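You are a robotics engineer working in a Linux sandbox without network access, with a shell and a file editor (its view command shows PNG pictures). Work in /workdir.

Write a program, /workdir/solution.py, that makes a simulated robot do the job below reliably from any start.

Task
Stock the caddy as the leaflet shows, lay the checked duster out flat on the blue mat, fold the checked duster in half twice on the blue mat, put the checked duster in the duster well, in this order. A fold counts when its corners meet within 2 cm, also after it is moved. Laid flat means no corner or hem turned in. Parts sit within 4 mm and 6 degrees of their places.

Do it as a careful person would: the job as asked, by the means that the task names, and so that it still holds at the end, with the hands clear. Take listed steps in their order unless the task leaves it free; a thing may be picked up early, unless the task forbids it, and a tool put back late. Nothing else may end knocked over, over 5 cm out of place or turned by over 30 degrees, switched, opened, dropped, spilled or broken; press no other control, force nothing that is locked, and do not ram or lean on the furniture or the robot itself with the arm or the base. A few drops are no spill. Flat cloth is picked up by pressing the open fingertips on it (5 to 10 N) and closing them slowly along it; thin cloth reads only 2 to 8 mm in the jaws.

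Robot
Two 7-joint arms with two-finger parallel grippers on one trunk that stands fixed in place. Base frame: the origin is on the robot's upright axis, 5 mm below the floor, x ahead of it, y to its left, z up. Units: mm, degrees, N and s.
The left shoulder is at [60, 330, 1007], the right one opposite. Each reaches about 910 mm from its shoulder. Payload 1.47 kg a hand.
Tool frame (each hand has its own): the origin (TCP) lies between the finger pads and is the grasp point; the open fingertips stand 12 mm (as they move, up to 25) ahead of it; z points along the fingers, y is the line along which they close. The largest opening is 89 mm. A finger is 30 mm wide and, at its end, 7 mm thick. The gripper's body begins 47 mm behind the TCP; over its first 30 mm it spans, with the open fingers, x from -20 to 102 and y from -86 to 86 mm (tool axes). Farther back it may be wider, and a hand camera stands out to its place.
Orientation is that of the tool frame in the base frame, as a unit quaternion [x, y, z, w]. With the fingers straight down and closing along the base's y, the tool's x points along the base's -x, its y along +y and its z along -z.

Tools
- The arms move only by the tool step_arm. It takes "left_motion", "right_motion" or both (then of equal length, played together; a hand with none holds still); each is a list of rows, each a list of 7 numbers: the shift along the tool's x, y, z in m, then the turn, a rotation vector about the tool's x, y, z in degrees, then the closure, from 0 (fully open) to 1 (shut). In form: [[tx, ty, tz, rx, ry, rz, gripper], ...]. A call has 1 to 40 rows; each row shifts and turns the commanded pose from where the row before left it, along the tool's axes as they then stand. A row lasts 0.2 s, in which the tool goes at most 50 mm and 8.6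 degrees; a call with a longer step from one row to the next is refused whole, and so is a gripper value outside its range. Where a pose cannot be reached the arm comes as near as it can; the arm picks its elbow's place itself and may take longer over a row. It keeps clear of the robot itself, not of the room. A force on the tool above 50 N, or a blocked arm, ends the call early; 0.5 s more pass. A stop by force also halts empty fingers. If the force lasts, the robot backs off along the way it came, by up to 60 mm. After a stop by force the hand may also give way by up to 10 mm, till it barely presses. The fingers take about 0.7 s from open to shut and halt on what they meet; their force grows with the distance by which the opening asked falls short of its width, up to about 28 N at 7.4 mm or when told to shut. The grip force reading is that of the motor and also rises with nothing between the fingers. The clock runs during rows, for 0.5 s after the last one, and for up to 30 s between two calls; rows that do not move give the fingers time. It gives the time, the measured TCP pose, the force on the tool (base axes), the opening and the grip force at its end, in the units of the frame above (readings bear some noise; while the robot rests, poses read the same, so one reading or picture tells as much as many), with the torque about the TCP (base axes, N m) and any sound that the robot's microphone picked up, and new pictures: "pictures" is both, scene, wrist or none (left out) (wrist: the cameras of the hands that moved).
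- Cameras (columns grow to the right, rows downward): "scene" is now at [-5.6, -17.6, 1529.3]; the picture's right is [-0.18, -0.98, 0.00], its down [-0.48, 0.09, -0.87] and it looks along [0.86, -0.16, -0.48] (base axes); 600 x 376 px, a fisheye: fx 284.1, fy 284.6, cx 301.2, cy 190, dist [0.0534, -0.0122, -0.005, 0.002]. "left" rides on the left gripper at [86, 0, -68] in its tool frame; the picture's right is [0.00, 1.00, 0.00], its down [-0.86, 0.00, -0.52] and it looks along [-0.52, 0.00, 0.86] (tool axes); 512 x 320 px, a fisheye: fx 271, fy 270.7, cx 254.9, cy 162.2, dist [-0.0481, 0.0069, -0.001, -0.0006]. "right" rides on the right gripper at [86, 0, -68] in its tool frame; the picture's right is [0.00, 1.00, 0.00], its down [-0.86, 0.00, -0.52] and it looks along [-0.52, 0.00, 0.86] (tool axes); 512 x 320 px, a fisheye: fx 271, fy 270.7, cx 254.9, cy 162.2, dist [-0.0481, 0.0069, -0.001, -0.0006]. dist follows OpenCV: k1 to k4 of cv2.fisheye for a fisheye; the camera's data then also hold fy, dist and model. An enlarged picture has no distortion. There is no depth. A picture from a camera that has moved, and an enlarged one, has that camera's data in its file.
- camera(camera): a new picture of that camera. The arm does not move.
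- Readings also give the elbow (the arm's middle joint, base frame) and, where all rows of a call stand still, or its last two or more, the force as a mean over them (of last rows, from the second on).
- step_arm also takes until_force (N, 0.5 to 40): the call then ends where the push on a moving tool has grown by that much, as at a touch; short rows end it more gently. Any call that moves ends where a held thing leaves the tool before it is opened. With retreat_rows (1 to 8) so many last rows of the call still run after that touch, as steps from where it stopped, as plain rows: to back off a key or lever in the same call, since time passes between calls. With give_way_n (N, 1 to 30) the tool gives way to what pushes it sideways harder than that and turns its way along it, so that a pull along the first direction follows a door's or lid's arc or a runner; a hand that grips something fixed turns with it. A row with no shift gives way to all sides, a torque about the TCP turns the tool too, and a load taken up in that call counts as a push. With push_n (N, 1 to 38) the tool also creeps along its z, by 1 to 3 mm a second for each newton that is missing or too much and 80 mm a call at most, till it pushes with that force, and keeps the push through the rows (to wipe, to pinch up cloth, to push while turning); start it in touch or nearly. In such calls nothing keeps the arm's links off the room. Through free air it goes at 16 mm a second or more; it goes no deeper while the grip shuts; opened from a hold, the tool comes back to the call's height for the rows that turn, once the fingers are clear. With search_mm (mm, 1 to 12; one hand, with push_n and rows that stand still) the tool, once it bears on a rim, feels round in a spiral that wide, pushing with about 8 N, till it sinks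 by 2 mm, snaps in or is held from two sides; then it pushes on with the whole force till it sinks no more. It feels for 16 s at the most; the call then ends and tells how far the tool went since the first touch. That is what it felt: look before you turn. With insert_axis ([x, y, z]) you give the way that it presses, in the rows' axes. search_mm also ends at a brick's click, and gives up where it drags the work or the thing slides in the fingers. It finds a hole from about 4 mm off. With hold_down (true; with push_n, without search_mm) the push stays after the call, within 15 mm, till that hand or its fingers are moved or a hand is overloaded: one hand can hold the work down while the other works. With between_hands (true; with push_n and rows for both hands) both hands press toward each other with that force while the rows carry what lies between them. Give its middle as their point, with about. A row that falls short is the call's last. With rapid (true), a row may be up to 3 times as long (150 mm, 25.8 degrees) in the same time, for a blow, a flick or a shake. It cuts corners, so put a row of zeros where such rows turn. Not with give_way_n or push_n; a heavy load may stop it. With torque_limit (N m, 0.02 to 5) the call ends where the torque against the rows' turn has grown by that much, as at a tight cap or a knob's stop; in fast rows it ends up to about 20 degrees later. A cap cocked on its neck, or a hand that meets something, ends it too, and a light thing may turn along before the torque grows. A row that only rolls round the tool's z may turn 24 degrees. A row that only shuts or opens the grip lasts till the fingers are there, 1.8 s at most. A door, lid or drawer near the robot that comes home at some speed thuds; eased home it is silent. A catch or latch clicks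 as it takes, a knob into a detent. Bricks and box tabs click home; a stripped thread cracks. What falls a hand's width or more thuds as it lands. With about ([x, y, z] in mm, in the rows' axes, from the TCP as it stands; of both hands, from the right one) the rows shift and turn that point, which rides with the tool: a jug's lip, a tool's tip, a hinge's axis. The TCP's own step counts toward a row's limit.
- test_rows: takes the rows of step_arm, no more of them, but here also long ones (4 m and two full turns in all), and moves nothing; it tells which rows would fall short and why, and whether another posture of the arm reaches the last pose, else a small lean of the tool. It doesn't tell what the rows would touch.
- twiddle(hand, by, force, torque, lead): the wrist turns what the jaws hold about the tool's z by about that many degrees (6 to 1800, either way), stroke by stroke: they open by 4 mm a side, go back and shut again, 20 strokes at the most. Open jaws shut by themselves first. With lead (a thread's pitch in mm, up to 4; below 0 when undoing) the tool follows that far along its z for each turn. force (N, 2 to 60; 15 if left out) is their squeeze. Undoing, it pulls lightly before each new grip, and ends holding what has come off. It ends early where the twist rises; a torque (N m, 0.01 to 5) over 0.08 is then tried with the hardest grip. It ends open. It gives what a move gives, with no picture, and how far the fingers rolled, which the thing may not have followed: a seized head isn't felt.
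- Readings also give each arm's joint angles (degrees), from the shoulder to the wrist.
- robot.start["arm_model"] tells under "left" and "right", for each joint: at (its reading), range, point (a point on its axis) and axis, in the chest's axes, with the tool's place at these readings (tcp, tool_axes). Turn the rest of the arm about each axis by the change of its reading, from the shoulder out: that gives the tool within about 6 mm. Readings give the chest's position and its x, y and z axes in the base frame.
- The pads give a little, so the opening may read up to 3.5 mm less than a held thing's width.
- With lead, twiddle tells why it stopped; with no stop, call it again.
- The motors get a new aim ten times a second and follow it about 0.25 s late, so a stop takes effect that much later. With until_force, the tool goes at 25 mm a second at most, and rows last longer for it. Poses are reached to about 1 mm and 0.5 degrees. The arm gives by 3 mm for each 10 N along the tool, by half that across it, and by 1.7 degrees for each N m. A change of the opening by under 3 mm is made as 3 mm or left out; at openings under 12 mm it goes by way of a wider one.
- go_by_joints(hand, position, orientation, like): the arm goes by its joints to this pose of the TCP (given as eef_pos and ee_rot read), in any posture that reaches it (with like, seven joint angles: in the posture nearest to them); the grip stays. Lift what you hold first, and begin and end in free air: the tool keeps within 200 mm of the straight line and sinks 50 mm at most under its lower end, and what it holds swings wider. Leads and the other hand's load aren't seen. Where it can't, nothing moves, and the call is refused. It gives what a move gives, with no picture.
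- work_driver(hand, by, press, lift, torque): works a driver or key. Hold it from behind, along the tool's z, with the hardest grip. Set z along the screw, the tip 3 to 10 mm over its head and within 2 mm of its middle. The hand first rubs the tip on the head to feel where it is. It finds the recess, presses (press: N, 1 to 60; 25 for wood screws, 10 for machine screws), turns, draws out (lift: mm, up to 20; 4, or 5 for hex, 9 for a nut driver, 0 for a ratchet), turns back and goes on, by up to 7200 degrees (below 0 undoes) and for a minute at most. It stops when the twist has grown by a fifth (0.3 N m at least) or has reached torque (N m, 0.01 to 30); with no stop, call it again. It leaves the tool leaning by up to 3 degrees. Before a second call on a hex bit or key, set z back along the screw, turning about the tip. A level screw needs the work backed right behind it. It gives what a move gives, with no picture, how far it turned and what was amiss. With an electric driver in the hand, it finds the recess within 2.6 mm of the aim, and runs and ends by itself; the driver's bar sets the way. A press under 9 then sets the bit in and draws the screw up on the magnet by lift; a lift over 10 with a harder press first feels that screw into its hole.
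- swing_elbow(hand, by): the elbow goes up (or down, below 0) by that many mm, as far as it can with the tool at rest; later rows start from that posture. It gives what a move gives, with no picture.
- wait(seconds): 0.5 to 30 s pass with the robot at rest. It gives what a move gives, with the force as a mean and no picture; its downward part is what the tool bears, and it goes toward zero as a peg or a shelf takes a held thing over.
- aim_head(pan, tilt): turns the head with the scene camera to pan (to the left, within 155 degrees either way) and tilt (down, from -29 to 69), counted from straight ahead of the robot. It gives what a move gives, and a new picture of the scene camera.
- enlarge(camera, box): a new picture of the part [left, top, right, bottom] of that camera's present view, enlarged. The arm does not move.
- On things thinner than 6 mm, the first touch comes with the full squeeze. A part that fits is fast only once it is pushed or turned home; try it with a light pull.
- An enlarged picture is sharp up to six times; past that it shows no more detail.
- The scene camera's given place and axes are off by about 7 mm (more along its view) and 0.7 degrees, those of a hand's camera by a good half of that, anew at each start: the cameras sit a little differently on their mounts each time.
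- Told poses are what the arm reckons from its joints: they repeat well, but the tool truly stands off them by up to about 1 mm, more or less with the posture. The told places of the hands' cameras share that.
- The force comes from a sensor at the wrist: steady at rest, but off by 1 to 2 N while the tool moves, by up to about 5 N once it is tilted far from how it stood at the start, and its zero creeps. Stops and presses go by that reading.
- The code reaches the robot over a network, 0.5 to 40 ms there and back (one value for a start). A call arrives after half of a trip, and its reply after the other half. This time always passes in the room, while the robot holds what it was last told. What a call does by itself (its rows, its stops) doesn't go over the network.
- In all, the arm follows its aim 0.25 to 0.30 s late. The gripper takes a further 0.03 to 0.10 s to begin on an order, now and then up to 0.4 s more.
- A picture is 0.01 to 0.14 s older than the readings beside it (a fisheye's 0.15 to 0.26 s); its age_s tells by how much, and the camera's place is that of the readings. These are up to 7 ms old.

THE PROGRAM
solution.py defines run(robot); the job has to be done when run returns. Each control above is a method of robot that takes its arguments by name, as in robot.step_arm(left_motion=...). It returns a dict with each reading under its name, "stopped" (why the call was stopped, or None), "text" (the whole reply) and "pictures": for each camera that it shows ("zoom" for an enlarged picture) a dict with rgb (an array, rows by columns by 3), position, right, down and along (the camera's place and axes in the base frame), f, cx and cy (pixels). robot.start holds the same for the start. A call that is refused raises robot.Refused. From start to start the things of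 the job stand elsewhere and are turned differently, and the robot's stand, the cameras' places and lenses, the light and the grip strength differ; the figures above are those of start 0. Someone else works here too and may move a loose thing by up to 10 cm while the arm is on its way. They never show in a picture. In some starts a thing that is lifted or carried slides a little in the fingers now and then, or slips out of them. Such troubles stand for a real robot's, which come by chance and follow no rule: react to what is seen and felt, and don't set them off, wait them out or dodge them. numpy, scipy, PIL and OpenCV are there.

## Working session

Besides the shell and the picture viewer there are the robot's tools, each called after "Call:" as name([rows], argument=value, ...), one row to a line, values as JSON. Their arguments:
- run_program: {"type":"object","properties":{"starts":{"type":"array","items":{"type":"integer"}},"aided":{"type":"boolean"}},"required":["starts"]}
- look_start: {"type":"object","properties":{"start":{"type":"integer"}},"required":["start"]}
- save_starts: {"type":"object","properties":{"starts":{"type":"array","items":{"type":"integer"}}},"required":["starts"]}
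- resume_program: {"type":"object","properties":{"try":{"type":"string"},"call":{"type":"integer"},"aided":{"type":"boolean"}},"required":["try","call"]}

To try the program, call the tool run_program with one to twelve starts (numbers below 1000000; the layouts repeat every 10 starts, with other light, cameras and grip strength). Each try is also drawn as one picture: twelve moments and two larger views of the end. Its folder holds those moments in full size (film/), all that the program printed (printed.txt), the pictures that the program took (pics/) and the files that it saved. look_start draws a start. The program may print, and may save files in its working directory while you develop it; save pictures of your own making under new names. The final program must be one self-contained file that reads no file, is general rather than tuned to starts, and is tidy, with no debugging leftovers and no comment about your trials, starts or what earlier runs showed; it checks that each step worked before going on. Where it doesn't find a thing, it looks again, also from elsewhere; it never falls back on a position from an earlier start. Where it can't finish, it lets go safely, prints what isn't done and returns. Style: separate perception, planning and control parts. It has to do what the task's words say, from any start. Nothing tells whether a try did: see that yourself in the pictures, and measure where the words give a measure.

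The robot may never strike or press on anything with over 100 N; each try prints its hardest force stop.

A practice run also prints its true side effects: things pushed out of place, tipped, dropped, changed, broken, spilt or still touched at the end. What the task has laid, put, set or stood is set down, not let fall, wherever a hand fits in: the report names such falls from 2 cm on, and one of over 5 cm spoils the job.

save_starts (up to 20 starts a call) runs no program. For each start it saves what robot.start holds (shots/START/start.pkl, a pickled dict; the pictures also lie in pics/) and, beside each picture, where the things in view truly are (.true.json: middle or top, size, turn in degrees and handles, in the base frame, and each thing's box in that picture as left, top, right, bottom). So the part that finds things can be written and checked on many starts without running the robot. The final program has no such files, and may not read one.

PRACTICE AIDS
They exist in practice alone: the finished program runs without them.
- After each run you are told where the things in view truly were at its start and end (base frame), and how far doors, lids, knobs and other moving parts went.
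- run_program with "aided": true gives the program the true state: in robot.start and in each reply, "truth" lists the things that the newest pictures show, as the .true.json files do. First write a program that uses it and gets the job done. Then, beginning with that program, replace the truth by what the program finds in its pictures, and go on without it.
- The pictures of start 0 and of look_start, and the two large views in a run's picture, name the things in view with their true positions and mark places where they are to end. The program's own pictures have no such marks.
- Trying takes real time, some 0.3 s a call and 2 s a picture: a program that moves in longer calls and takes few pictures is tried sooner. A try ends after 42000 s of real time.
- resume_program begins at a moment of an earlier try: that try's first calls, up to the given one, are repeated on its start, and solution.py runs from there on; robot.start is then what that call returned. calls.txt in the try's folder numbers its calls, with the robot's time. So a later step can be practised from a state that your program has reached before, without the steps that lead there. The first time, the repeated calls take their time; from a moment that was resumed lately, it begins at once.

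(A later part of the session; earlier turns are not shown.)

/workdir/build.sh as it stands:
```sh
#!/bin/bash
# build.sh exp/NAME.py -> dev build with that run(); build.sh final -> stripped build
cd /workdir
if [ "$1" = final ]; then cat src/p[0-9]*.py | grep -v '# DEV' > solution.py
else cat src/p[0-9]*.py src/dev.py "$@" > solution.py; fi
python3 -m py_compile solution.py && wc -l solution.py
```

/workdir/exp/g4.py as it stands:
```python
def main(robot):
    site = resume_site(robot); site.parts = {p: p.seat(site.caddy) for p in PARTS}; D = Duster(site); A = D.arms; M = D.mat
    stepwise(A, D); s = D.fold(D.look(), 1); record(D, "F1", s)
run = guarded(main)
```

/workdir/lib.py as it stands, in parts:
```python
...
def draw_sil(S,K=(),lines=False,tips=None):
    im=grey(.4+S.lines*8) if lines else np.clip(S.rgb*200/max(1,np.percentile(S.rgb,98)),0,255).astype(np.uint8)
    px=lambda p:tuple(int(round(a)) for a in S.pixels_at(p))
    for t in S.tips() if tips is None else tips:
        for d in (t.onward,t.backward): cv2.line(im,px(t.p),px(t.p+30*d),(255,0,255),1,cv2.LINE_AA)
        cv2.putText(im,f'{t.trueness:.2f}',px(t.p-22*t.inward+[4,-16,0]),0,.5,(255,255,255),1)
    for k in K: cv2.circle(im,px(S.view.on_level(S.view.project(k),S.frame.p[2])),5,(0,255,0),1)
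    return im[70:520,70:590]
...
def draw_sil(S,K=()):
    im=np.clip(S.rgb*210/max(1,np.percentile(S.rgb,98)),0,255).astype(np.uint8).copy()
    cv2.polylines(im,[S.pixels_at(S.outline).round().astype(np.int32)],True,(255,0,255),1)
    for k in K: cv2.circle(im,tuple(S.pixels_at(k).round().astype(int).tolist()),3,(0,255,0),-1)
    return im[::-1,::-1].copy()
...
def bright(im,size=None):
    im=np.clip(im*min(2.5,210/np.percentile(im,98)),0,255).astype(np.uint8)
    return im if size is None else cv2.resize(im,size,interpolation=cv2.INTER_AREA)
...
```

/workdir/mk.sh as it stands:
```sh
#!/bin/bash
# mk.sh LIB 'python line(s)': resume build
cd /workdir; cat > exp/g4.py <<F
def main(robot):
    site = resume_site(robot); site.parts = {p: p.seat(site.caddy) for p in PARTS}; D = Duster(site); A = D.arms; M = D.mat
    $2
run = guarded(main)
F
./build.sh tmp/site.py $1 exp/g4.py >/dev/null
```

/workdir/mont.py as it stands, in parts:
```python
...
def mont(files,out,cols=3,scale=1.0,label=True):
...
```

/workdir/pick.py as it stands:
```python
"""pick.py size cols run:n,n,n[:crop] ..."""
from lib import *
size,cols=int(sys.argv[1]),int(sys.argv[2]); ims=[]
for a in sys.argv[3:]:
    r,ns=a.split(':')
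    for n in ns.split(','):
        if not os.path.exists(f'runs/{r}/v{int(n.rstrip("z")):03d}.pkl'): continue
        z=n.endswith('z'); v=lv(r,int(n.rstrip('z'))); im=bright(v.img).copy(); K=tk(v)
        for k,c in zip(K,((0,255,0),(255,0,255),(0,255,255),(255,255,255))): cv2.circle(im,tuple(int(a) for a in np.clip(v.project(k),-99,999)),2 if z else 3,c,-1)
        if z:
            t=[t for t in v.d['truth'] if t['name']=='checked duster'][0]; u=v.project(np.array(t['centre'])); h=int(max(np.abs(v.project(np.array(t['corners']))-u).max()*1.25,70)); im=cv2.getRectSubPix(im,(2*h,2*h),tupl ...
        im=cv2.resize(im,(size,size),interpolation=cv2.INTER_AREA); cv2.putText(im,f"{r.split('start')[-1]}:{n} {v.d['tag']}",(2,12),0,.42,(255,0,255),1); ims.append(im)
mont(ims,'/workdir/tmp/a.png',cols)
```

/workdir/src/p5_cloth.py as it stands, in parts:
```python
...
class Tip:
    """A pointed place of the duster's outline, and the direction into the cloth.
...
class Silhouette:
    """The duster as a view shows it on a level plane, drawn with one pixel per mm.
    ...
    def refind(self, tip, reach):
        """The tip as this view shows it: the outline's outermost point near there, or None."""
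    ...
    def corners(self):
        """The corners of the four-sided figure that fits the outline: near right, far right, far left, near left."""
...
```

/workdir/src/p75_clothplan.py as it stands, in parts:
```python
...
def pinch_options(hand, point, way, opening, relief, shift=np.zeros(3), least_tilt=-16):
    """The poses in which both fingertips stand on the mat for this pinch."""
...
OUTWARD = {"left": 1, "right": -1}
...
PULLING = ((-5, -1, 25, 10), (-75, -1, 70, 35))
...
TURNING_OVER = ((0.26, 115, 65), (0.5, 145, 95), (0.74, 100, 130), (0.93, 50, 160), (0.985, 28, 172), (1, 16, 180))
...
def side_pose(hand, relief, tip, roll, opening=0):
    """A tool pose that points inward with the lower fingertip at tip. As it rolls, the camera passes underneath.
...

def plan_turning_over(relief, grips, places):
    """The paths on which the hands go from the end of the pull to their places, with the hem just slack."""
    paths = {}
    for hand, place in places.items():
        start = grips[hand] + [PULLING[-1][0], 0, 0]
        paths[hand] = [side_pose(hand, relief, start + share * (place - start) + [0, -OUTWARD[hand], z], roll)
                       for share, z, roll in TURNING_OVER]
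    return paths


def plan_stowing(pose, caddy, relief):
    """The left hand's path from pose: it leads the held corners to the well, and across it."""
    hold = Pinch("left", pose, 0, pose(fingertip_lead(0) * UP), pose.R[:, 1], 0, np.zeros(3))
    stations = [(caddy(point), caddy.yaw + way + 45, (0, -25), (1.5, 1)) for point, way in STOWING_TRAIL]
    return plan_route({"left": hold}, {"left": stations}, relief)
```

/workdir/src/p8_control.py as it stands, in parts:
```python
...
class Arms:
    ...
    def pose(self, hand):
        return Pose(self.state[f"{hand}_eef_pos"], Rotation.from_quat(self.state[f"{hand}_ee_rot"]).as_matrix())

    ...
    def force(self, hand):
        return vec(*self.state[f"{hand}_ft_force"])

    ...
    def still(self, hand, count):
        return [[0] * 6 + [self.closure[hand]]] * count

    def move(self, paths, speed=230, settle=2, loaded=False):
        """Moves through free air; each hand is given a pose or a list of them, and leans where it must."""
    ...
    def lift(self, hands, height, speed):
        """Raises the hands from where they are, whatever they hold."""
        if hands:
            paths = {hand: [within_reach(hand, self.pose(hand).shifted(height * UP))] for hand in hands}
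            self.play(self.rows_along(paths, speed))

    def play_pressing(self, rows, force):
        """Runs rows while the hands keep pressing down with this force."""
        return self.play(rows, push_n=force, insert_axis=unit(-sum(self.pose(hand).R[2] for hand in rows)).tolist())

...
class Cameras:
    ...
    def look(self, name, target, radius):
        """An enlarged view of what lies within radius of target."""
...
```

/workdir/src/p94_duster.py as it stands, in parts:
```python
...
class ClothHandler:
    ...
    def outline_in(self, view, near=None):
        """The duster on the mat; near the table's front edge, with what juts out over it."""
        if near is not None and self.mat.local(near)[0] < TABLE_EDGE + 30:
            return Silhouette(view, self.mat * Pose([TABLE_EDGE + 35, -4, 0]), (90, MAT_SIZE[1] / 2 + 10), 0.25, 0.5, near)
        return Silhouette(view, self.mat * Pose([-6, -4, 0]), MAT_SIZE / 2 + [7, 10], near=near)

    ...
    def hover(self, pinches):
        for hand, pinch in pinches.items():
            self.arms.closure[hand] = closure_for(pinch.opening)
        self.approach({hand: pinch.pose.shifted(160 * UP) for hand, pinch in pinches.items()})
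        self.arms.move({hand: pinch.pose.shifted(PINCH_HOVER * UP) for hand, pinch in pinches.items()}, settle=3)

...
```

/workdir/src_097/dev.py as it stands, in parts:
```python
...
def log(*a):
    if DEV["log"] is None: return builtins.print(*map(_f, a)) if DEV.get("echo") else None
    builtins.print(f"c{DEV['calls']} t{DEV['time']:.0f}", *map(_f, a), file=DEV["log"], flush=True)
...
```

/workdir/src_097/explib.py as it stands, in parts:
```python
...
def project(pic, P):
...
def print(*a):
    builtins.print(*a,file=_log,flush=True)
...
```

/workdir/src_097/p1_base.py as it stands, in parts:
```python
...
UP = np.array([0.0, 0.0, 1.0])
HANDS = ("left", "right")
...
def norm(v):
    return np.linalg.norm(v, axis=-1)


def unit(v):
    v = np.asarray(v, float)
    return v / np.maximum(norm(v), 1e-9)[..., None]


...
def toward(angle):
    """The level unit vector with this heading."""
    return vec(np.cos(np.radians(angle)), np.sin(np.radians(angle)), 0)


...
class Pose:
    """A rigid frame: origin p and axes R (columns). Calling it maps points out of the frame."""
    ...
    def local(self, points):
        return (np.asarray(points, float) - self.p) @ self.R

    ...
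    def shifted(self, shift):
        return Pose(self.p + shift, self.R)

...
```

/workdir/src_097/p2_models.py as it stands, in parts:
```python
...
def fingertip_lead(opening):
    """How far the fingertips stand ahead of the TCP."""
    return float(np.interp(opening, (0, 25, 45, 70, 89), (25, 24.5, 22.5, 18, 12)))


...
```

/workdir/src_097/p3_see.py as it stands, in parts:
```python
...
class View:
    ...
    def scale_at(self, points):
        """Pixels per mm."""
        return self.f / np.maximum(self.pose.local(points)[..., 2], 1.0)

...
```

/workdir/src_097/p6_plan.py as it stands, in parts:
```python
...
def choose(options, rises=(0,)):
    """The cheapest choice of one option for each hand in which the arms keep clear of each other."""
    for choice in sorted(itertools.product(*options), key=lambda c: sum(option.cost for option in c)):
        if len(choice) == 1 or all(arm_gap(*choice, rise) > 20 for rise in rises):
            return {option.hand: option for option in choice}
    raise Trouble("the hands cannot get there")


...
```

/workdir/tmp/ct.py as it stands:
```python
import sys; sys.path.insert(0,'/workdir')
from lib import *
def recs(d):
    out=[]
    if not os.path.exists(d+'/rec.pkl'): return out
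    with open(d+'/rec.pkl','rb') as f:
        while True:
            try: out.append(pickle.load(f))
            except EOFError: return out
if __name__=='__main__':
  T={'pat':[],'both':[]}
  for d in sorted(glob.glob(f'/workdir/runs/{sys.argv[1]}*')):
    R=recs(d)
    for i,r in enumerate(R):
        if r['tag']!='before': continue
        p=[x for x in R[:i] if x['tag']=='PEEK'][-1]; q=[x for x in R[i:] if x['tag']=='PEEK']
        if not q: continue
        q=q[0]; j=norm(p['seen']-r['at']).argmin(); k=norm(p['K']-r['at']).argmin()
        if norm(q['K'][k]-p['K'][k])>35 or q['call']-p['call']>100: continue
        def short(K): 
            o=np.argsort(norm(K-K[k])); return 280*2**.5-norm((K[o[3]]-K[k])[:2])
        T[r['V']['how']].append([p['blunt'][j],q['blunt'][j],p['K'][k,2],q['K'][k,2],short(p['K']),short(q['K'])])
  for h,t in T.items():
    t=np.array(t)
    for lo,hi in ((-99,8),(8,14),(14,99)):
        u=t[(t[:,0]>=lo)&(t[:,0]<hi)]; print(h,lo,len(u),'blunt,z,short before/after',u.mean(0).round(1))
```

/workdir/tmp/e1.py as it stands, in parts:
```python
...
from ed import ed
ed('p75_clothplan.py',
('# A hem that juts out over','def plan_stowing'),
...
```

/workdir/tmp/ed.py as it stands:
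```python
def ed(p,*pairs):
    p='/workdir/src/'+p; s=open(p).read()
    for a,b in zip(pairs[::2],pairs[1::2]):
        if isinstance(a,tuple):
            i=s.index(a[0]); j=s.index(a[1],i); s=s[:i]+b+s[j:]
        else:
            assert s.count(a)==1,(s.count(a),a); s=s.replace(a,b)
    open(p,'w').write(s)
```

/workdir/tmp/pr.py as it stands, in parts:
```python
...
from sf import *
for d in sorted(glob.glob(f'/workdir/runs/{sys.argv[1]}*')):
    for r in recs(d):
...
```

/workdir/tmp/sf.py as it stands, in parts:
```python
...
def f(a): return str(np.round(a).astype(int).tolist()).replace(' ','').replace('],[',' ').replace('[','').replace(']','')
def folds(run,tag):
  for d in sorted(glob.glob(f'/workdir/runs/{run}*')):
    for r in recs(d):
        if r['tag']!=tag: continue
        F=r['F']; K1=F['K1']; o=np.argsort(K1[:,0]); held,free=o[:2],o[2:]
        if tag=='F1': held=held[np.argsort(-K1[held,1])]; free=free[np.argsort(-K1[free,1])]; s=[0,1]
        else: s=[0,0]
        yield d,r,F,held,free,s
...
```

Call:
resume_program(try="097_start92", call=291, aided=true)

```text
start 92: the program ran to its end; ended at 671 s after 60 calls; force stops 0; side effects: none; picture: runs/100_start92/film.png
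truly, at the start (base frame, mm): chalk carton middle [508.0, 498.0, 799.0], turned -104.0 degrees; chalk carton middle [542.0, 382.0, 799.0], turned -88.0 degrees; chalk carton middle [544.0, 294.0, 799.0], turned -88.0 degrees; chalk carton middle [547.0, 206.0, 799.0], turned -88.0 degrees; board rubber middle [548.0, -2.0, 773.0], turned -35.0 degrees; chalk holder middle [704.0, 40.0, 809.0], turned -88.0 degrees; checked duster middle [769.0, -246.0, 761.0], its own corners [[739.0, -202.0, 747.0], [676.0, -229.0, 758.0], [813.0, -377.0, 747.0], [809.0, -207.0, 748.0]], 30% lying open; blue mat top [699.0, -234.0, 746.0], turned -88.0 degrees; duster well top [720.0, 196.0, 762.0], turned -88.0 degrees; caddy kit board middle [670.0, 265.0, 763.0], turned -88.0 degrees; blackboard caddy middle [718.0, 267.0, 774.0], turned -88.0 degrees
truly, at the end (base frame, mm): chalk carton middle [739.0, 411.0, 804.0], turned -88.0 degrees; chalk carton middle [635.0, 407.0, 804.0], turned -88.0 degrees; chalk carton middle [791.0, 412.0, 804.0], turned -88.0 degrees; chalk carton middle [687.0, 410.0, 804.0], turned -89.0 degrees; board rubber middle [762.0, 334.0, 780.0], turned -88.0 degrees; chalk holder middle [648.0, 331.0, 816.0], turned -59.0 degrees; checked duster middle [598.0, -230.0, 748.0], its own corners [[665.0, -369.0, 748.0], [654.0, -93.0, 752.0], [666.0, -82.0, 754.0], [666.0, -364.0, 749.0]], 49% lying open; blue mat top [699.0, -234.0, 746.0], turned -88.0 degrees; duster well top [720.0, 196.0, 762.0], turned -88.0 degrees; blackboard caddy middle [718.0, 267.0, 774.0], turned -88.0 degrees; caddy kit board middle [670.0, 265.0, 763.0], turned -88.0 degrees
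```

```bash
cd /workdir && d=$(ls -d runs/* | tail -1); echo $d; grep -E "LOOK| st[0-9]|firmed|RESULT|Err|Troub" $d/log.txt | cut -c1-200; python3 tmp/sf.py ${d#runs/}
```

```text
runs/100_start92
c5 t581 LOOK 1 share 1.05 [295 292 291 290] rag 4 | [[109,-96,6],[94,181,8],[-189,186,1],[-175,-106,14]] open 0.98 top 13
c7 t582 LOOK 2 share 1.05 [295 292 292 290] rag 4 | [[109,-96,6],[94,181,8],[-189,186,1],[-175,-106,14]] open 0.98 top 13
c21 t607 LOOK 5 share 0.98 [272 293 280 288] rag 4 | [[58,-129,6],[64,149,8],[-216,172,-6],[-230,-116,0]] open 0.96 top 7
c40 t649 firmed [[1.90 28.00]]
c44 t653    st0 11 [[-43,-131,6],[-37,144,8],[-221,168,123],[-235,-107,134]] open 0.7 top 133
c46 t655    st1 12 [[-39,-132,6],[-41,143,8],[-160,164,152],[-172,-112,164]] open 0.49 top 163
c48 t657    st2 13 [[-39,-132,6],[-41,142,8],[-101,158,108],[-109,-117,118]] open 0.49 top 117
c50 t658    st3 14 [[-39,-132,6],[-41,143,8],[-54,151,63],[-61,-121,66]] open 0.49 top 65
c52 t660    st4 15 [[-39,-132,6],[-41,143,8],[-39,149,42],[-47,-122,44]] open 0.49 top 44
c54 t660    st5 16 [[-39,-132,6],[-40,143,8],[-35,147,32],[-43,-122,31]] open 0.49 top 32
c60 t671 LOOK 18 share 0.53 [138 291 155 299] rag 7 | [[-38,-133,2],[-40,143,6],[-27,153,8],[-37,-128,3]] open 0.49 top 9
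c60 t671 RESULT F1 16.00 
92 F1 5 1.6 1.9 peek 1,2 -4,0 |jaw -7,-2 2,10 |rel 7,6 7,-6 |trk -4,0 3,-2 |moved -6,-1 7,-3 |aimed 5,9 -1,-5 |ERR 12,11,2 1,5,1
```

```bash
cd /workdir && python3 pick.py 330 4 100_start92:5,10,11,12,13,14,16,18
```

```text
(no output)
```

View /workdir/tmp/a.png

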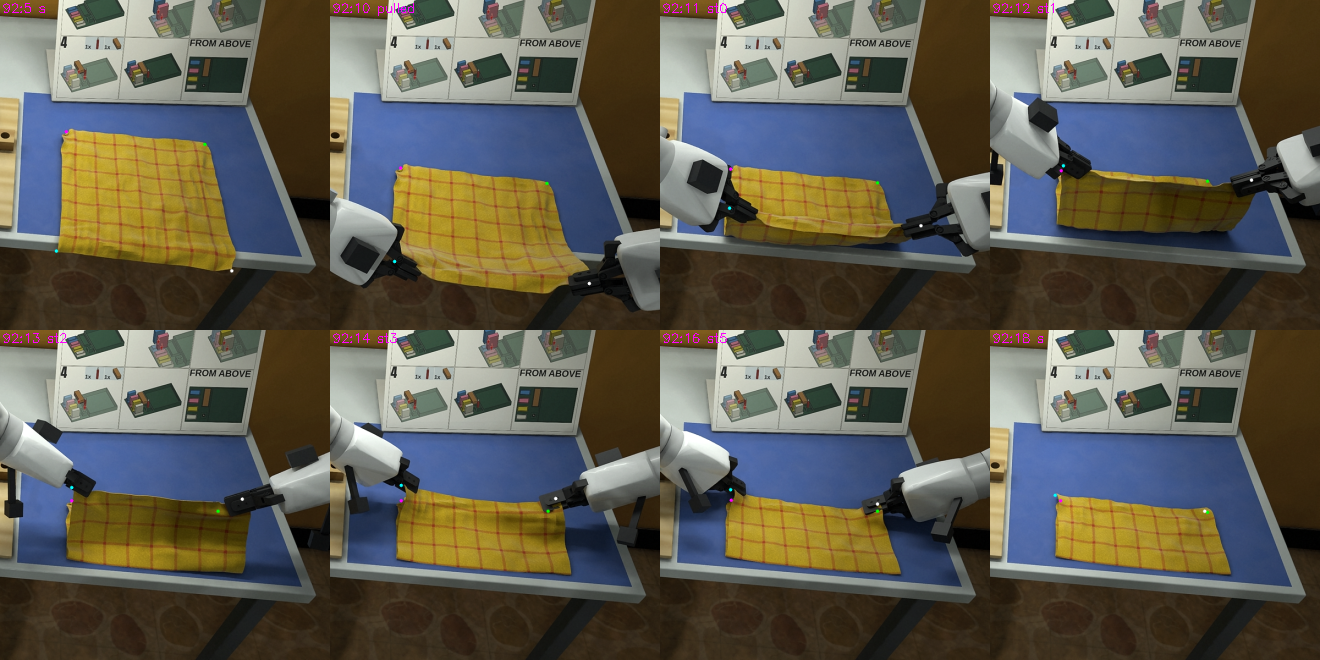

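```bash
cd /workdir && cat > tmp/e2.py <<'E'
import sys; sys.path.insert(0,'/workdir/tmp')
from ed import ed
ed('p75_clothplan.py',('def plan_turning_over','def plan_stowing'),'''def plan_turning_over(relief, grips, places):
    """The arcs round the crease on which the hands go from the end of the pull to their places, the hem just slack."""
    starts = {hand: grip + [PULLING[-1][0], 0, 0] for hand, grip in grips.items()}
    mean_span, paths = np.mean([norm(places[hand] - starts[hand]) for hand in HANDS]), {}
    for hand, start in starts.items():
        span = places[hand] - start
        paths[hand] = [side_pose(hand, relief, start + share * span + [0, -OUTWARD[hand], z * norm(span) / mean_span], roll)
                       for share, z, roll in TURNING_OVER]
    return paths


''')
E
python3 tmp/e2.py; python3 pick.py 220 6 097_start94:250z,252,253z,257,258,260,261,262z,177z,179,180z,184,185,186,187,188,189,190z; sed -n '/^c1150/,/^c1215/p' runs/097_start94/log.txt | grep -E "LOOK|shut|down [0-9]" | cut -c1-190
```

```text
(no output)
```

View /workdir/tmp/a.png

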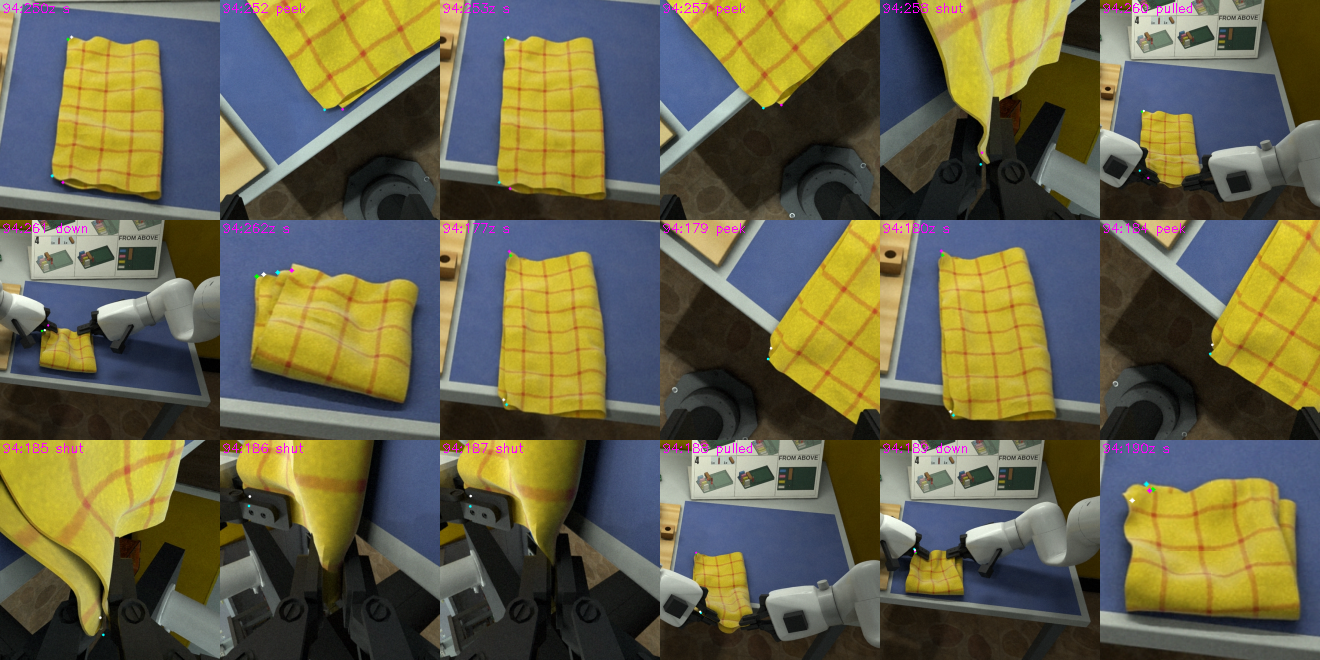

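```bash
cd /workdir && grep -E "shut \[(258|259|185|186|187)\]|down (261|189) |LOOK (253|262|180|190) " runs/097_start94/log.txt | cut -c1-240; grep -B2 -E "down (261|189) " runs/097_start94/log.txt | grep None | cut -c1-200; cat > tmp/f2w.py <<'E'
import sys; sys.path.insert(0,'/workdir/tmp')
from sf import *
ims=[]
for d,r,F,held,free,s in folds(sys.argv[1],'F2'):
    run=os.path.basename(d); print(run[-3:],F['n1'],'held',f(F['held'][:,:2]),'free',f(F['pulled'][:,:2]),'places',f([F['places'][h][:2] for h in HANDS]),F['op'])
    v=lv(run,F['n1']+1); c=v.project(v.mat(np.mean(list(F['places'].values()),0)-[40,0,0])); h=int(135*v.scale_at(v.mat.p))
    im=cv2.resize(cv2.getRectSubPix(bright(v.img),(2*h,2*h),tuple(map(float,c))),(215,215)); cv2.putText(im,f"{run[-3:]}:{F['n1']}",(2,12),0,.42,(255,255,255),1); ims.append(im)
mont(ims,'/workdir/tmp/a.png',6)
E
python3 tmp/f2w.py 097
```

```text
c810 t1616 LOOK 180 share 0.48 [300 145 240 151] rag 12 | [[49,196,10],[38,199,28],[-238,157,4],[-229,161,-2]] open 0.48 top 27
c824 t1647    shut [185] [[47,193,10],[36,195,28],[-231,161,29],[-221,160,27]] open 0.47 top 30 [[-225.3  124.2    3.4] [-166.5 -418.9  330.3]] [3.00 88.80] [[-0.7 -0.4  4.7] [ 0.7 -0.5 -1. ]]
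c830 t1662    shut [186] [[46,191,10],[34,193,27],[-231,161,29],[-221,159,27]] open 0.47 top 31 [[-225.3  124.     3.2] [-224.3   64.5    2.9]] [3.00 10.00] [[-1.2 -1.   4.4] [ 0.1  2.4 -0.5]]
c837 t1676    shut [187] [[45,189,10],[33,191,27],[-231,161,29],[-220,159,27]] open 0.46 top 31 [[-224.6  123.7    3.5] [-223.7   65.9    3.6]] [3.00 2.20] [[-0.7 -2.2  3.1] [0.1 3.4 0.2]]
c841 t1684    down 189 [[-47,186,10],[-53,188,21],[-62,190,41],[-66,188,40]] open 0.24 top 48
c846 t1694 LOOK 190 share 0.29 [174 161 139 149] rag 15 | [[-48,189,9],[-51,192,10],[-46,195,14],[-71,207,15]] open 0.26 top 32
c1156 t2315 LOOK 253 share 0.50 [284 142 267 151] rag 8 | [[61,175,4],[-231,146,9],[-222,162,7],[57,170,13]] open 0.49 top 18
c1170 t2343    shut [258] [[61,175,4],[-229,148,16],[-213,162,26],[56,170,13]] open 0.49 top 26 [[-223.7  127.9    3.4] [-167.3 -418.6  329.5]] [2.20 88.80] [[0.9 0.1 2.1] [ 0.2 -0.7 -1.1]]
c1176 t2358    shut [259] [[61,174,4],[-230,147,17],[-214,161,26],[56,169,13]] open 0.48 top 29 [[-224.2  126.6    3.4] [-223.8   58.5    4.1]] [2.20 3.00] [[ 0.5 -2.4  1.9] [-0.1  3.9  2.6]]
c1180 t2366    down 261 [[-32,169,4],[-31,153,29],[-60,162,38],[-37,161,14]] open 0.25 top 37
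c1185 t2377 LOOK 262 share 0.28 [149 161 142 152] rag 12 | [[-32,170,4],[-20,133,6],[-27,148,9],[-37,163,14]] open 0.26 top 33
c840 t1684    down None  [[-64.5 151.7  15.9] [-51.3  95.6  15.4]] [2.20 2.20] [[ 1.8 -3.3  2.1] [-1.2  3.9 -0.8]]
c1179 t2366    down None  [[-34.6 130.6  16.2] [-32.7  65.2  13.8]] [2.20 2.20] [[ 1.1 -3.7  1.7] [-0.2  4.4 -1. ]]
101 118 held -224,171 -222,32 free -30,171 -34,36 places -28,139 -26,64 [2.5, 2.9]
106 111 held -225,169 -221,33 free -32,167 -32,37 places -30,136 -29,64 [2.6, 2.6]
t90 122 held -224,161 -223,25 free -43,165 -36,30 places -38,133 -34,62 [2.4, 2.8]
t91 98 held -224,170 -222,27 free -33,164 -32,24 places -29,132 -29,54 [2.4, 2.8]
t91 187 held -228,172 -222,32 free -35,178 -34,41 places -34,147 -32,71 [2.8, 3.5]
t92 102 held -226,170 -223,27 free -38,145 -36,18 places -37,119 -46,40 [2.5, 3.1]
t92 188 held -224,168 -222,29 free -41,171 -33,34 places -35,140 -32,66 [2.5, 2.8]
t94 188 held -239,156 -223,32 free -63,188 -47,58 places -66,152 -51,94 [3.0, 2.2]
t94 260 held -222,160 -223,24 free -39,167 -38,28 places -34,134 -32,63 [2.2, 3.0]
t94 373 held -223,163 -222,38 free -37,147 -44,19 places -35,115 -42,54 [2.2, 2.2]
t95 107 held -224,173 -222,34 free -39,176 -30,41 places -34,145 -31,71 [2.8, 3.6]
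t96 111 held -224,168 -223,27 free -39,156 -35,19 places -35,126 -37,49 [2.5, 2.9]
t97 97 held -224,170 -223,31 free -46,182 -36,44 places -40,150 -33,76 [2.3, 2.9]
t97 191 held -221,170 -222,31 free -38,173 -32,34 places -31,142 -28,68 [2.3, 2.9]
t98 104 held -227,168 -221,35 free -39,162 -37,34 places -37,132 -37,63 [2.8, 2.8]
t98 182 held -225,171 -222,34 free -37,165 -32,32 places -34,135 -36,62 [2.4, 2.8]
t99 106 held -224,145 -222,5 free -39,145 -29,8 places -34,114 -30,39 [2.6, 3.2]
```

View /workdir/tmp/a.png

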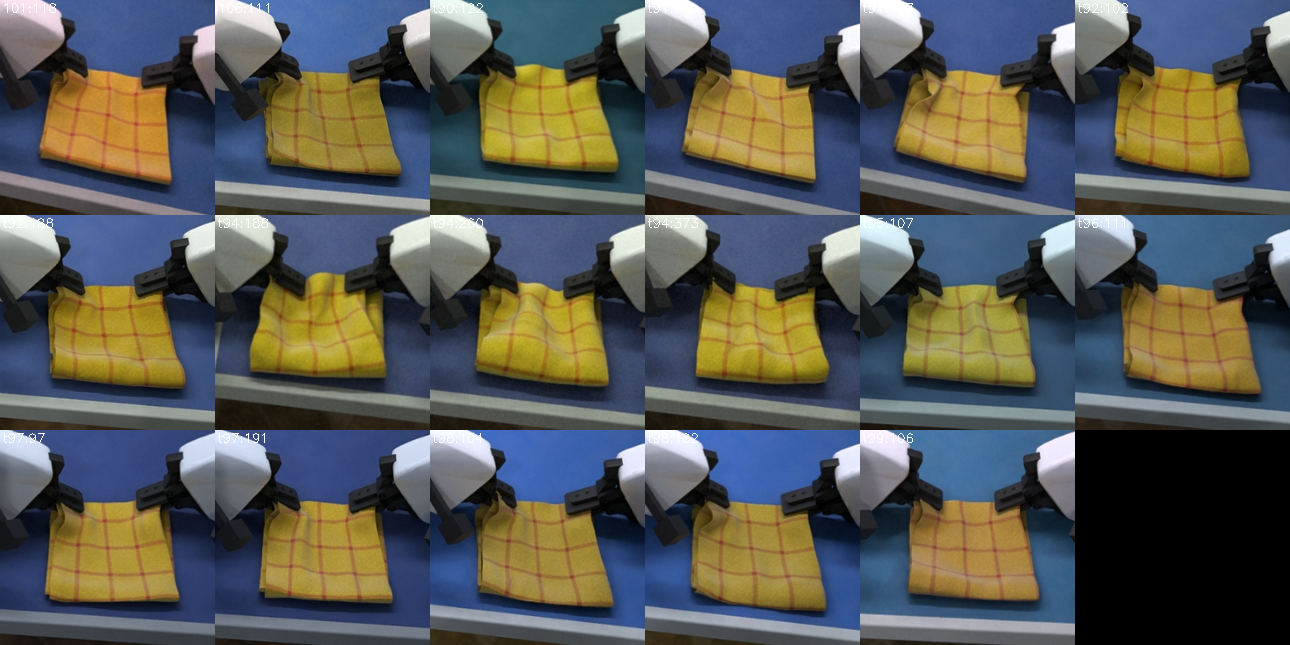

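```bash
cd /workdir && for d in runs/097*; do echo -n "${d##*start}: "; grep "down None" $d/log.txt | sed -E 's/.*\] (\[[0-9. ]+\]) \[\[ *([-0-9.]+) +([-0-9.]+) +([-0-9.]+) *\] \[ *([-0-9.]+) +([-0-9.]+) +([-0-9.]+).*/\1 \3 \6 |/' | tr '\n' ' '; echo; done; cat > tmp/sh.py <<'E'
import sys; sys.path.insert(0,'/workdir/tmp')
from sf import *
ims=[]
for d,r,F,held,free,s in folds(sys.argv[1],sys.argv[2]):
    run=os.path.basename(d)
    for n in (F['n0']+5,F['n1']-1):
        v=lv(run,n); im=cv2.resize(bright(v.img),(150,150),interpolation=cv2.INTER_AREA); cv2.putText(im,f"{run[-3:]}:{n}",(2,12),0,.42,(255,0,255),1); ims.append(im)
mont(ims,'/workdir/tmp/a.png',10)
E
python3 tmp/sh.py 097 F2
```

```text
101: [1.50 1.50] -0.6 0.9 | [2.50 2.50] -3.2 3.8 | 
106: [1.60 1.60] 0.9 -0.3 | [2.60 2.60] -1.5 2.7 | 
90: [1.60 1.60] 0. 0.8 | [2.40 2.40] -3. 4.3 | 
91: [1.80 1.80] 0. 0. | [2.40 2.40] -1.1 1.8 | [2.10 2.10] 0.1 -0.2 | [2.80 3.10] -0.6 1.4 | 
92: [1.60 1.90] -0.2 -0.3 | [2.50 3.10] -3.5 3.3 | [1.60 1.60] -0.6 0.3 | [2.50 2.50] -4.4 4.1 | 
93: [1.70 1.70] -1.5 1.2 | 
94: [1.50 1.50] 0. 0.7 | [2.20 2.20] -3.3 3.9 | [1.90 1.90] 0.2 0.3 | [2.20 2.20] -3.7 4.4 | [1.50 1.50] -0.4 0.7 | [2.20 2.20] -3.4 3.8 | 
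95: [1.70 2.00] -0.3 -0.1 | [2.50 3.10] -1. 0.5 | 
96: [1.50 2.10] -0.7 0.5 | [2.50 2.90] -3.1 2.9 | 
97: [1.60 1.60] 0.3 -0.4 | [2.90 2.30] -2.3 1.8 | [2.00 1.60] 0.1 -0.1 | [2.90 2.30] -3.6 3.2 | 
98: [1.60 1.60] -0.4 1.6 | [2.40 2.40] -0.4 2.1 | [1.60 2.00] -0.8 2.3 | [2.40 2.40] -0.7 2.3 | 
99: [1.90 1.90] -0.1 0.7 | [2.90 2.90] -3.4 3.9 | 
```

View /workdir/tmp/a.png

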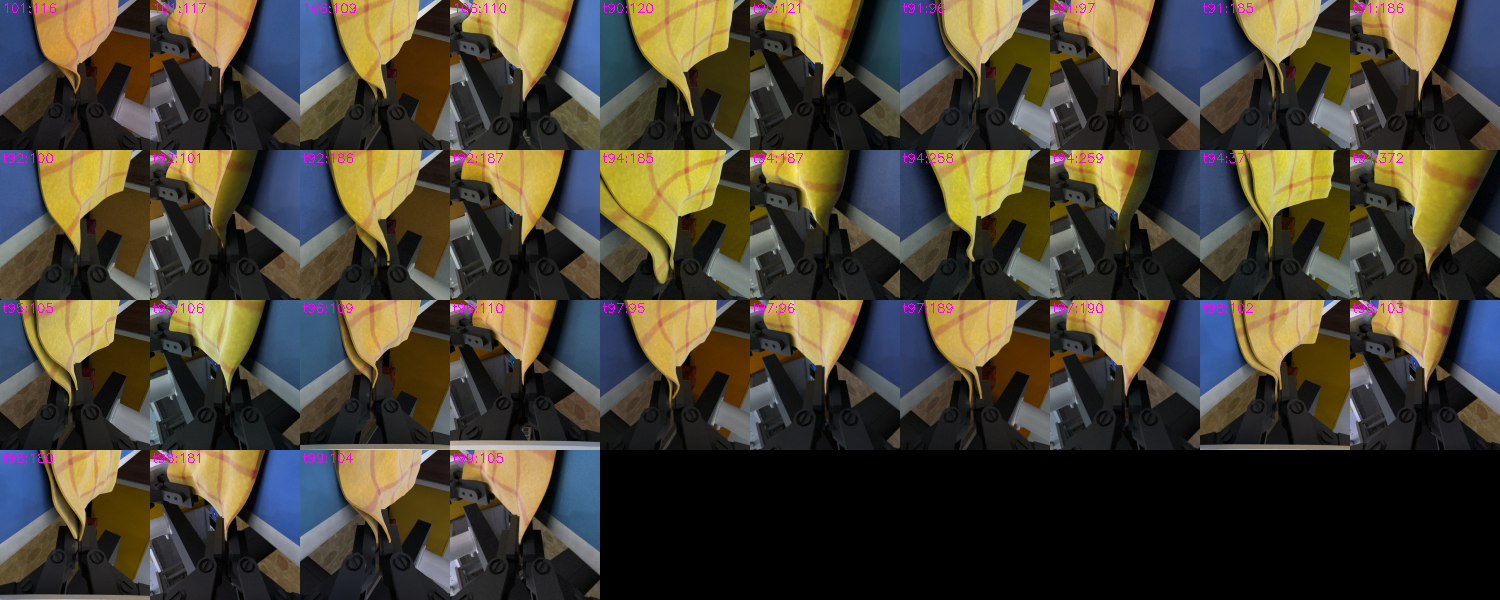

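```bash
cd /workdir && cat > exp/pc.py <<'E'
def press_crease(D, sheet, inset=10, force=6, shares=((0.17, 0.83),)):
    A = D.arms; right, left = sheet.corners[0].p, sheet.corners[3].p; along = unit(left - right); inward = np.cross(along, UP)
    for pair in shares:
        crews = [[hand] for hand in HANDS] if len(pair) == 2 else [HANDS]
        ps = choose([[o for h in crew for o in pinch_options(h, left + s * (right - left) + inset * inward, along, 60, D.relief)] for crew, s in zip(crews, pair)])
        D.hover(ps); A.move({h: p.pose.shifted(22 * UP) for h, p in ps.items()}, speed=90)
        A.play_pressing({h: A.still(h, 16) for h in ps}, force)
        log("pressed", [(D.mat.local(A.pose(h)([0, 0, fingertip_lead(60)])), A.force(h)) for h in ps])
        A.lift(ps, 30, 60); A.lift(ps, 170, 200)
    return D.look()
E
./mk.sh exp/pc.py 'CREEPS[1] = vec(18, 0, 0); s = D.fold(D.look(), 1); record(D, "F1", s); s = press_crease(D, s); record(D, "TURNED", s); s = press_crease(D, s, force=15); record(D, "TURNED", s)'
```

```text
(no output)
```

Call:
resume_program(try="097_start92", call=291, aided=true)

```text
start 92: the program ran to its end; ended at 702 s after 64 calls; force stops 0; side effects: none; picture: runs/101_start92/film.png
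truly, at the start (base frame, mm): chalk carton middle [508.0, 498.0, 799.0], turned -104.0 degrees; chalk carton middle [542.0, 382.0, 799.0], turned -88.0 degrees; chalk carton middle [544.0, 294.0, 799.0], turned -88.0 degrees; chalk carton middle [547.0, 206.0, 799.0], turned -88.0 degrees; board rubber middle [548.0, -2.0, 773.0], turned -35.0 degrees; chalk holder middle [704.0, 40.0, 809.0], turned -88.0 degrees; checked duster middle [769.0, -246.0, 761.0], its own corners [[739.0, -202.0, 747.0], [676.0, -229.0, 758.0], [813.0, -377.0, 747.0], [809.0, -207.0, 748.0]], 30% lying open; blue mat top [699.0, -234.0, 746.0], turned -88.0 degrees; duster well top [720.0, 196.0, 762.0], turned -88.0 degrees; caddy kit board middle [670.0, 265.0, 763.0], turned -88.0 degrees; blackboard caddy middle [718.0, 267.0, 774.0], turned -88.0 degrees
truly, at the end (base frame, mm): chalk carton middle [739.0, 411.0, 804.0], turned -88.0 degrees; chalk carton middle [635.0, 407.0, 804.0], turned -88.0 degrees; chalk carton middle [791.0, 412.0, 804.0], turned -88.0 degrees; chalk carton middle [687.0, 410.0, 804.0], turned -89.0 degrees; board rubber middle [762.0, 334.0, 780.0], turned -88.0 degrees; chalk holder middle [648.0, 331.0, 816.0], turned -59.0 degrees; checked duster middle [604.0, -228.0, 748.0], its own corners [[657.0, -368.0, 750.0], [655.0, -91.0, 752.0], [686.0, -81.0, 752.0], [671.0, -366.0, 747.0]], 51% lying open; blue mat top [699.0, -234.0, 746.0], turned -88.0 degrees; duster well top [720.0, 196.0, 762.0], turned -88.0 degrees; blackboard caddy middle [718.0, 267.0, 774.0], turned -88.0 degrees; caddy kit board middle [670.0, 265.0, 763.0], turned -88.0 degrees
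```

```bash
cd /workdir && d=$(ls -d runs/* | tail -1); echo $d; grep -E "LOOK|pressed|firmed|RESULT|Err|Troub" $d/log.txt | tail -9 | cut -c1-200; python3 tmp/sf.py ${d#runs/}; sed -i 's/vec(18, 0, 0)/vec(-10, 0, 0)/' solution.py
```

```text
runs/101_start92
c21 t609 LOOK 5 share 0.98 [271 293 279 289] rag 4 | [[59,-129,6],[62,149,8],[-218,172,-6],[-230,-117,-1]] open 0.96 top 7
c48 t668 LOOK 12 share 0.54 [139 291 159 297] rag 7 | [[-37,-129,3],[-41,146,6],[-10,156,6],[-29,-130,1]] open 0.52 top 15
c48 t668 RESULT F1 32.00 
c52 t679 pressed [[[-152.6  105.6    4. ] [-0.3  0.2  7.6]] [[-151.5  -89.     3.4] [-1.7  0.3  7.3]]]
c56 t685 LOOK 13 share 0.55 [143 293 159 298] rag 6 | [[-45,-132,4],[-40,146,6],[-8,155,6],[-32,-131,1]] open 0.52 top 11
c56 t685 RESULT TURNED 33.00 
c60 t696 pressed [[[-150.1  104.2    2.6] [ 0.1  0.8 14.5]] [[-157.1  -89.1    2.4] [-2.  -0.2 14.6]]]
c64 t702 LOOK 14 share 0.55 [143 290 159 297] rag 5 | [[-46,-132,4],[-39,145,6],[-7,154,6],[-32,-131,1]] open 0.51 top 11
c64 t702 RESULT TURNED 33.00 
92 F1 5 1.6 1.9 peek 2,2 -4,0 |jaw -7,-3 -12,11 |rel 10,6 11,-9 |trk -5,1 5,-1 |moved -3,-1 4,-2 |aimed 22,10 14,-5 |ERR 30,10,0 8,0,-2
```

Call:
resume_program(try="097_start92", call=291, aided=true)

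```text
start 92: the program ran to its end; ended at 703 s after 64 calls; force stops 0; side effects: none; picture: runs/102_start92/film.png
truly, at the start (base frame, mm): chalk carton middle [508.0, 498.0, 799.0], turned -104.0 degrees; chalk carton middle [542.0, 382.0, 799.0], turned -88.0 degrees; chalk carton middle [544.0, 294.0, 799.0], turned -88.0 degrees; chalk carton middle [547.0, 206.0, 799.0], turned -88.0 degrees; board rubber middle [548.0, -2.0, 773.0], turned -35.0 degrees; chalk holder middle [704.0, 40.0, 809.0], turned -88.0 degrees; checked duster middle [769.0, -246.0, 761.0], its own corners [[739.0, -202.0, 747.0], [676.0, -229.0, 758.0], [813.0, -377.0, 747.0], [809.0, -207.0, 748.0]], 30% lying open; blue mat top [699.0, -234.0, 746.0], turned -88.0 degrees; duster well top [720.0, 196.0, 762.0], turned -88.0 degrees; caddy kit board middle [670.0, 265.0, 763.0], turned -88.0 degrees; blackboard caddy middle [718.0, 267.0, 774.0], turned -88.0 degrees
truly, at the end (base frame, mm): chalk carton middle [739.0, 411.0, 804.0], turned -88.0 degrees; chalk carton middle [635.0, 407.0, 804.0], turned -88.0 degrees; chalk carton middle [791.0, 412.0, 804.0], turned -88.0 degrees; chalk carton middle [687.0, 410.0, 804.0], turned -89.0 degrees; board rubber middle [762.0, 334.0, 780.0], turned -88.0 degrees; chalk holder middle [648.0, 331.0, 816.0], turned -59.0 degrees; checked duster middle [595.0, -227.0, 748.0], its own corners [[665.0, -365.0, 750.0], [655.0, -87.0, 753.0], [665.0, -80.0, 755.0], [649.0, -366.0, 749.0]], 50% lying open; blue mat top [699.0, -234.0, 746.0], turned -88.0 degrees; duster well top [720.0, 196.0, 762.0], turned -88.0 degrees; blackboard caddy middle [718.0, 267.0, 774.0], turned -88.0 degrees; caddy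 kit board middle [670.0, 265.0, 763.0], turned -88.0 degrees
```

```bash
cd /workdir && d=$(ls -d runs/* | tail -1); echo $d; grep -E "LOOK|pressed|firmed|RESULT|Err|Troub" $d/log.txt | tail -9 | cut -c1-200; python3 tmp/sf.py ${d#runs/}
```

```text
runs/102_start92
c21 t609 LOOK 5 share 0.99 [272 293 280 290] rag 4 | [[60,-128,6],[64,150,8],[-217,173,-6],[-229,-117,3]] open 0.97 top 7
c48 t668 LOOK 12 share 0.53 [141 291 150 302] rag 5 | [[-38,-128,4],[-40,149,7],[-28,155,9],[-54,-130,3]] open 0.5 top 13
c48 t668 RESULT F1 16.00 
c52 t679 pressed [[[-167.4  106.1    3.6] [0.1 0.3 5.4]] [[-166.7  -92.4    3.2] [-1.2 -0.3  6. ]]]
c56 t685 LOOK 13 share 0.53 [142 296 150 294] rag 4 | [[-38,-128,4],[-40,149,7],[-28,155,9],[-54,-130,3]] open 0.5 top 13
c56 t685 RESULT TURNED 16.00 
c60 t696 pressed [[[-166.4  105.5    2.9] [-1.3  1.5 15.2]] [[-166.1  -87.3    2.5] [-2.5  0.2 14.7]]]
c64 t703 LOOK 14 share 0.53 [144 296 150 293] rag 4 | [[-38,-129,4],[-39,149,7],[-28,155,9],[-54,-130,3]] open 0.5 top 13
c64 t703 RESULT TURNED 16.00 
92 F1 5 1.6 1.9 peek 2,2 -4,0 |jaw -7,-4 -13,10 |rel 19,5 15,-9 |trk -5,1 5,-2 |moved -4,2 2,-1 |aimed -6,10 -14,-5 |ERR 11,7,2 -16,-1,-1
```

```bash
cd /workdir; cat > tmp/pr2.py <<'E'
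import sys; sys.path.insert(0,'/workdir/tmp')
from sf import *
class H(ClothHandler):
    def __init__(s,mat): s.mat=mat
ims=[]
for d in sorted(glob.glob(f'/workdir/runs/{sys.argv[1]}*')):
    for r in recs(d):
        if r['tag']=='PROBED':
            K=r['K']; v=lv(os.path.basename(d),r['n']-1); M=v.mat; t=Tip(M(r['V']['v1']),M.R@toward(-45)); S=H(M).outline_in(v,t.p+8*t.inward); n=S.refind(t,35)
            print(d[-3:],round(norm(K[:,None]-K).max()),round(n.bluntness),round(n.lopsidedness),round(r['share'],3),round(r['rag']),f(r['seen'][3]-r['V']['v1']))
            S=Silhouette(v,M*Pose(r['V']['v1']+[25,-25,0]),(55,55)); im=cv2.resize(draw_sil(S,M(K)),(165,165)); cv2.putText(im,f"{d[-2:]} {round(norm(K[:,None]-K).max())}",(2,12),0,.42,(255,255,255),1); ims.append(im)
        if r['tag']=='WELL': K=r['K']; print('      well',round(norm(K[:,None]-K).max()),round(r['share'],3),round(r['rag']),f(K-K.mean(0)))
mont(ims,'/workdir/tmp/a.png',9)
E
python3 tmp/pr2.py 097
```

```text
101 14 8 1 0.263 4 -5,7,0
      well 6 0.259 14 -2,-2,-2 -1,0,2 0,2,0 3,-1,-2
106 19 7 7 0.265 6 -6,4,0
      well 13 0.272 11 -7,3,0 -1,2,1 5,-2,0 4,-3,-1
t90 10 3 1 0.277 4 3,-3,0
      well 14 0.284 7 3,-4,-2 0,-1,-3 4,2,-1 -7,2,5
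t91 10 2 -1 0.259 4 2,0,0
      well 11 0.266 4 -6,1,3 4,-2,-2 0,-3,-1 2,4,0
t91 13 5 -2 0.253 7 0,-1,0
      well 21 0.261 7 3,0,4 -1,3,-6 8,-5,-2 -10,2,5
t92 27 5 0 0.264 5 -2,-3,0
      well 25 0.277 3 3,7,-4 -4,-15,4 7,8,4 -6,-1,-2
t92 20 8 -1 0.264 7 -7,8,0
      well 22 0.269 7 -1,11,-2 9,-8,-4 1,4,-4 -9,-7,9
t94 34 14 -17 0.281 7 -10,2,0
      well 48 0.326 11 11,-10,-2 9,-10,2 8,5,4 -29,16,-4
t94 39 6 8 0.285 11 -2,12,0
t94 26 7 0 0.288 5 2,5,0
      well 23 0.305 10 -6,9,-8 6,3,0 -1,-9,4 1,-4,4
t95 16 4 1 0.254 4 2,-1,0
      well 14 0.279 10 1,2,0 2,-7,0 0,-1,-1 -4,6,0
t96 10 3 -2 0.265 2 -1,-3,0
      well 8 0.268 3 -1,2,-2 1,1,-2 -3,-2,4 3,0,0
t97 14 6 -2 0.266 7 -2,3,0
      well 16 0.27 7 6,-6,-4 0,2,0 -2,1,0 -4,3,4
t97 17 4 -3 0.266 7 -2,2,0
      well 10 0.277 10 -2,-5,-3 2,-1,0 0,3,1 -1,3,3
t98 16 4 1 0.268 3 -3,1,0
      well 11 0.268 9 -6,0,-4 3,-1,-1 4,1,0 -1,0,5
t98 16 1 -1 0.26 4 1,-3,0
      well 18 0.263 12 -1,-2,-5 6,1,-2 4,3,-1 -9,-2,8
t99 8 5 0 0.249 5 -1,1,0
      well 12 0.266 8 -2,3,-1 -1,-1,-1 6,-4,0 -3,2,1
```

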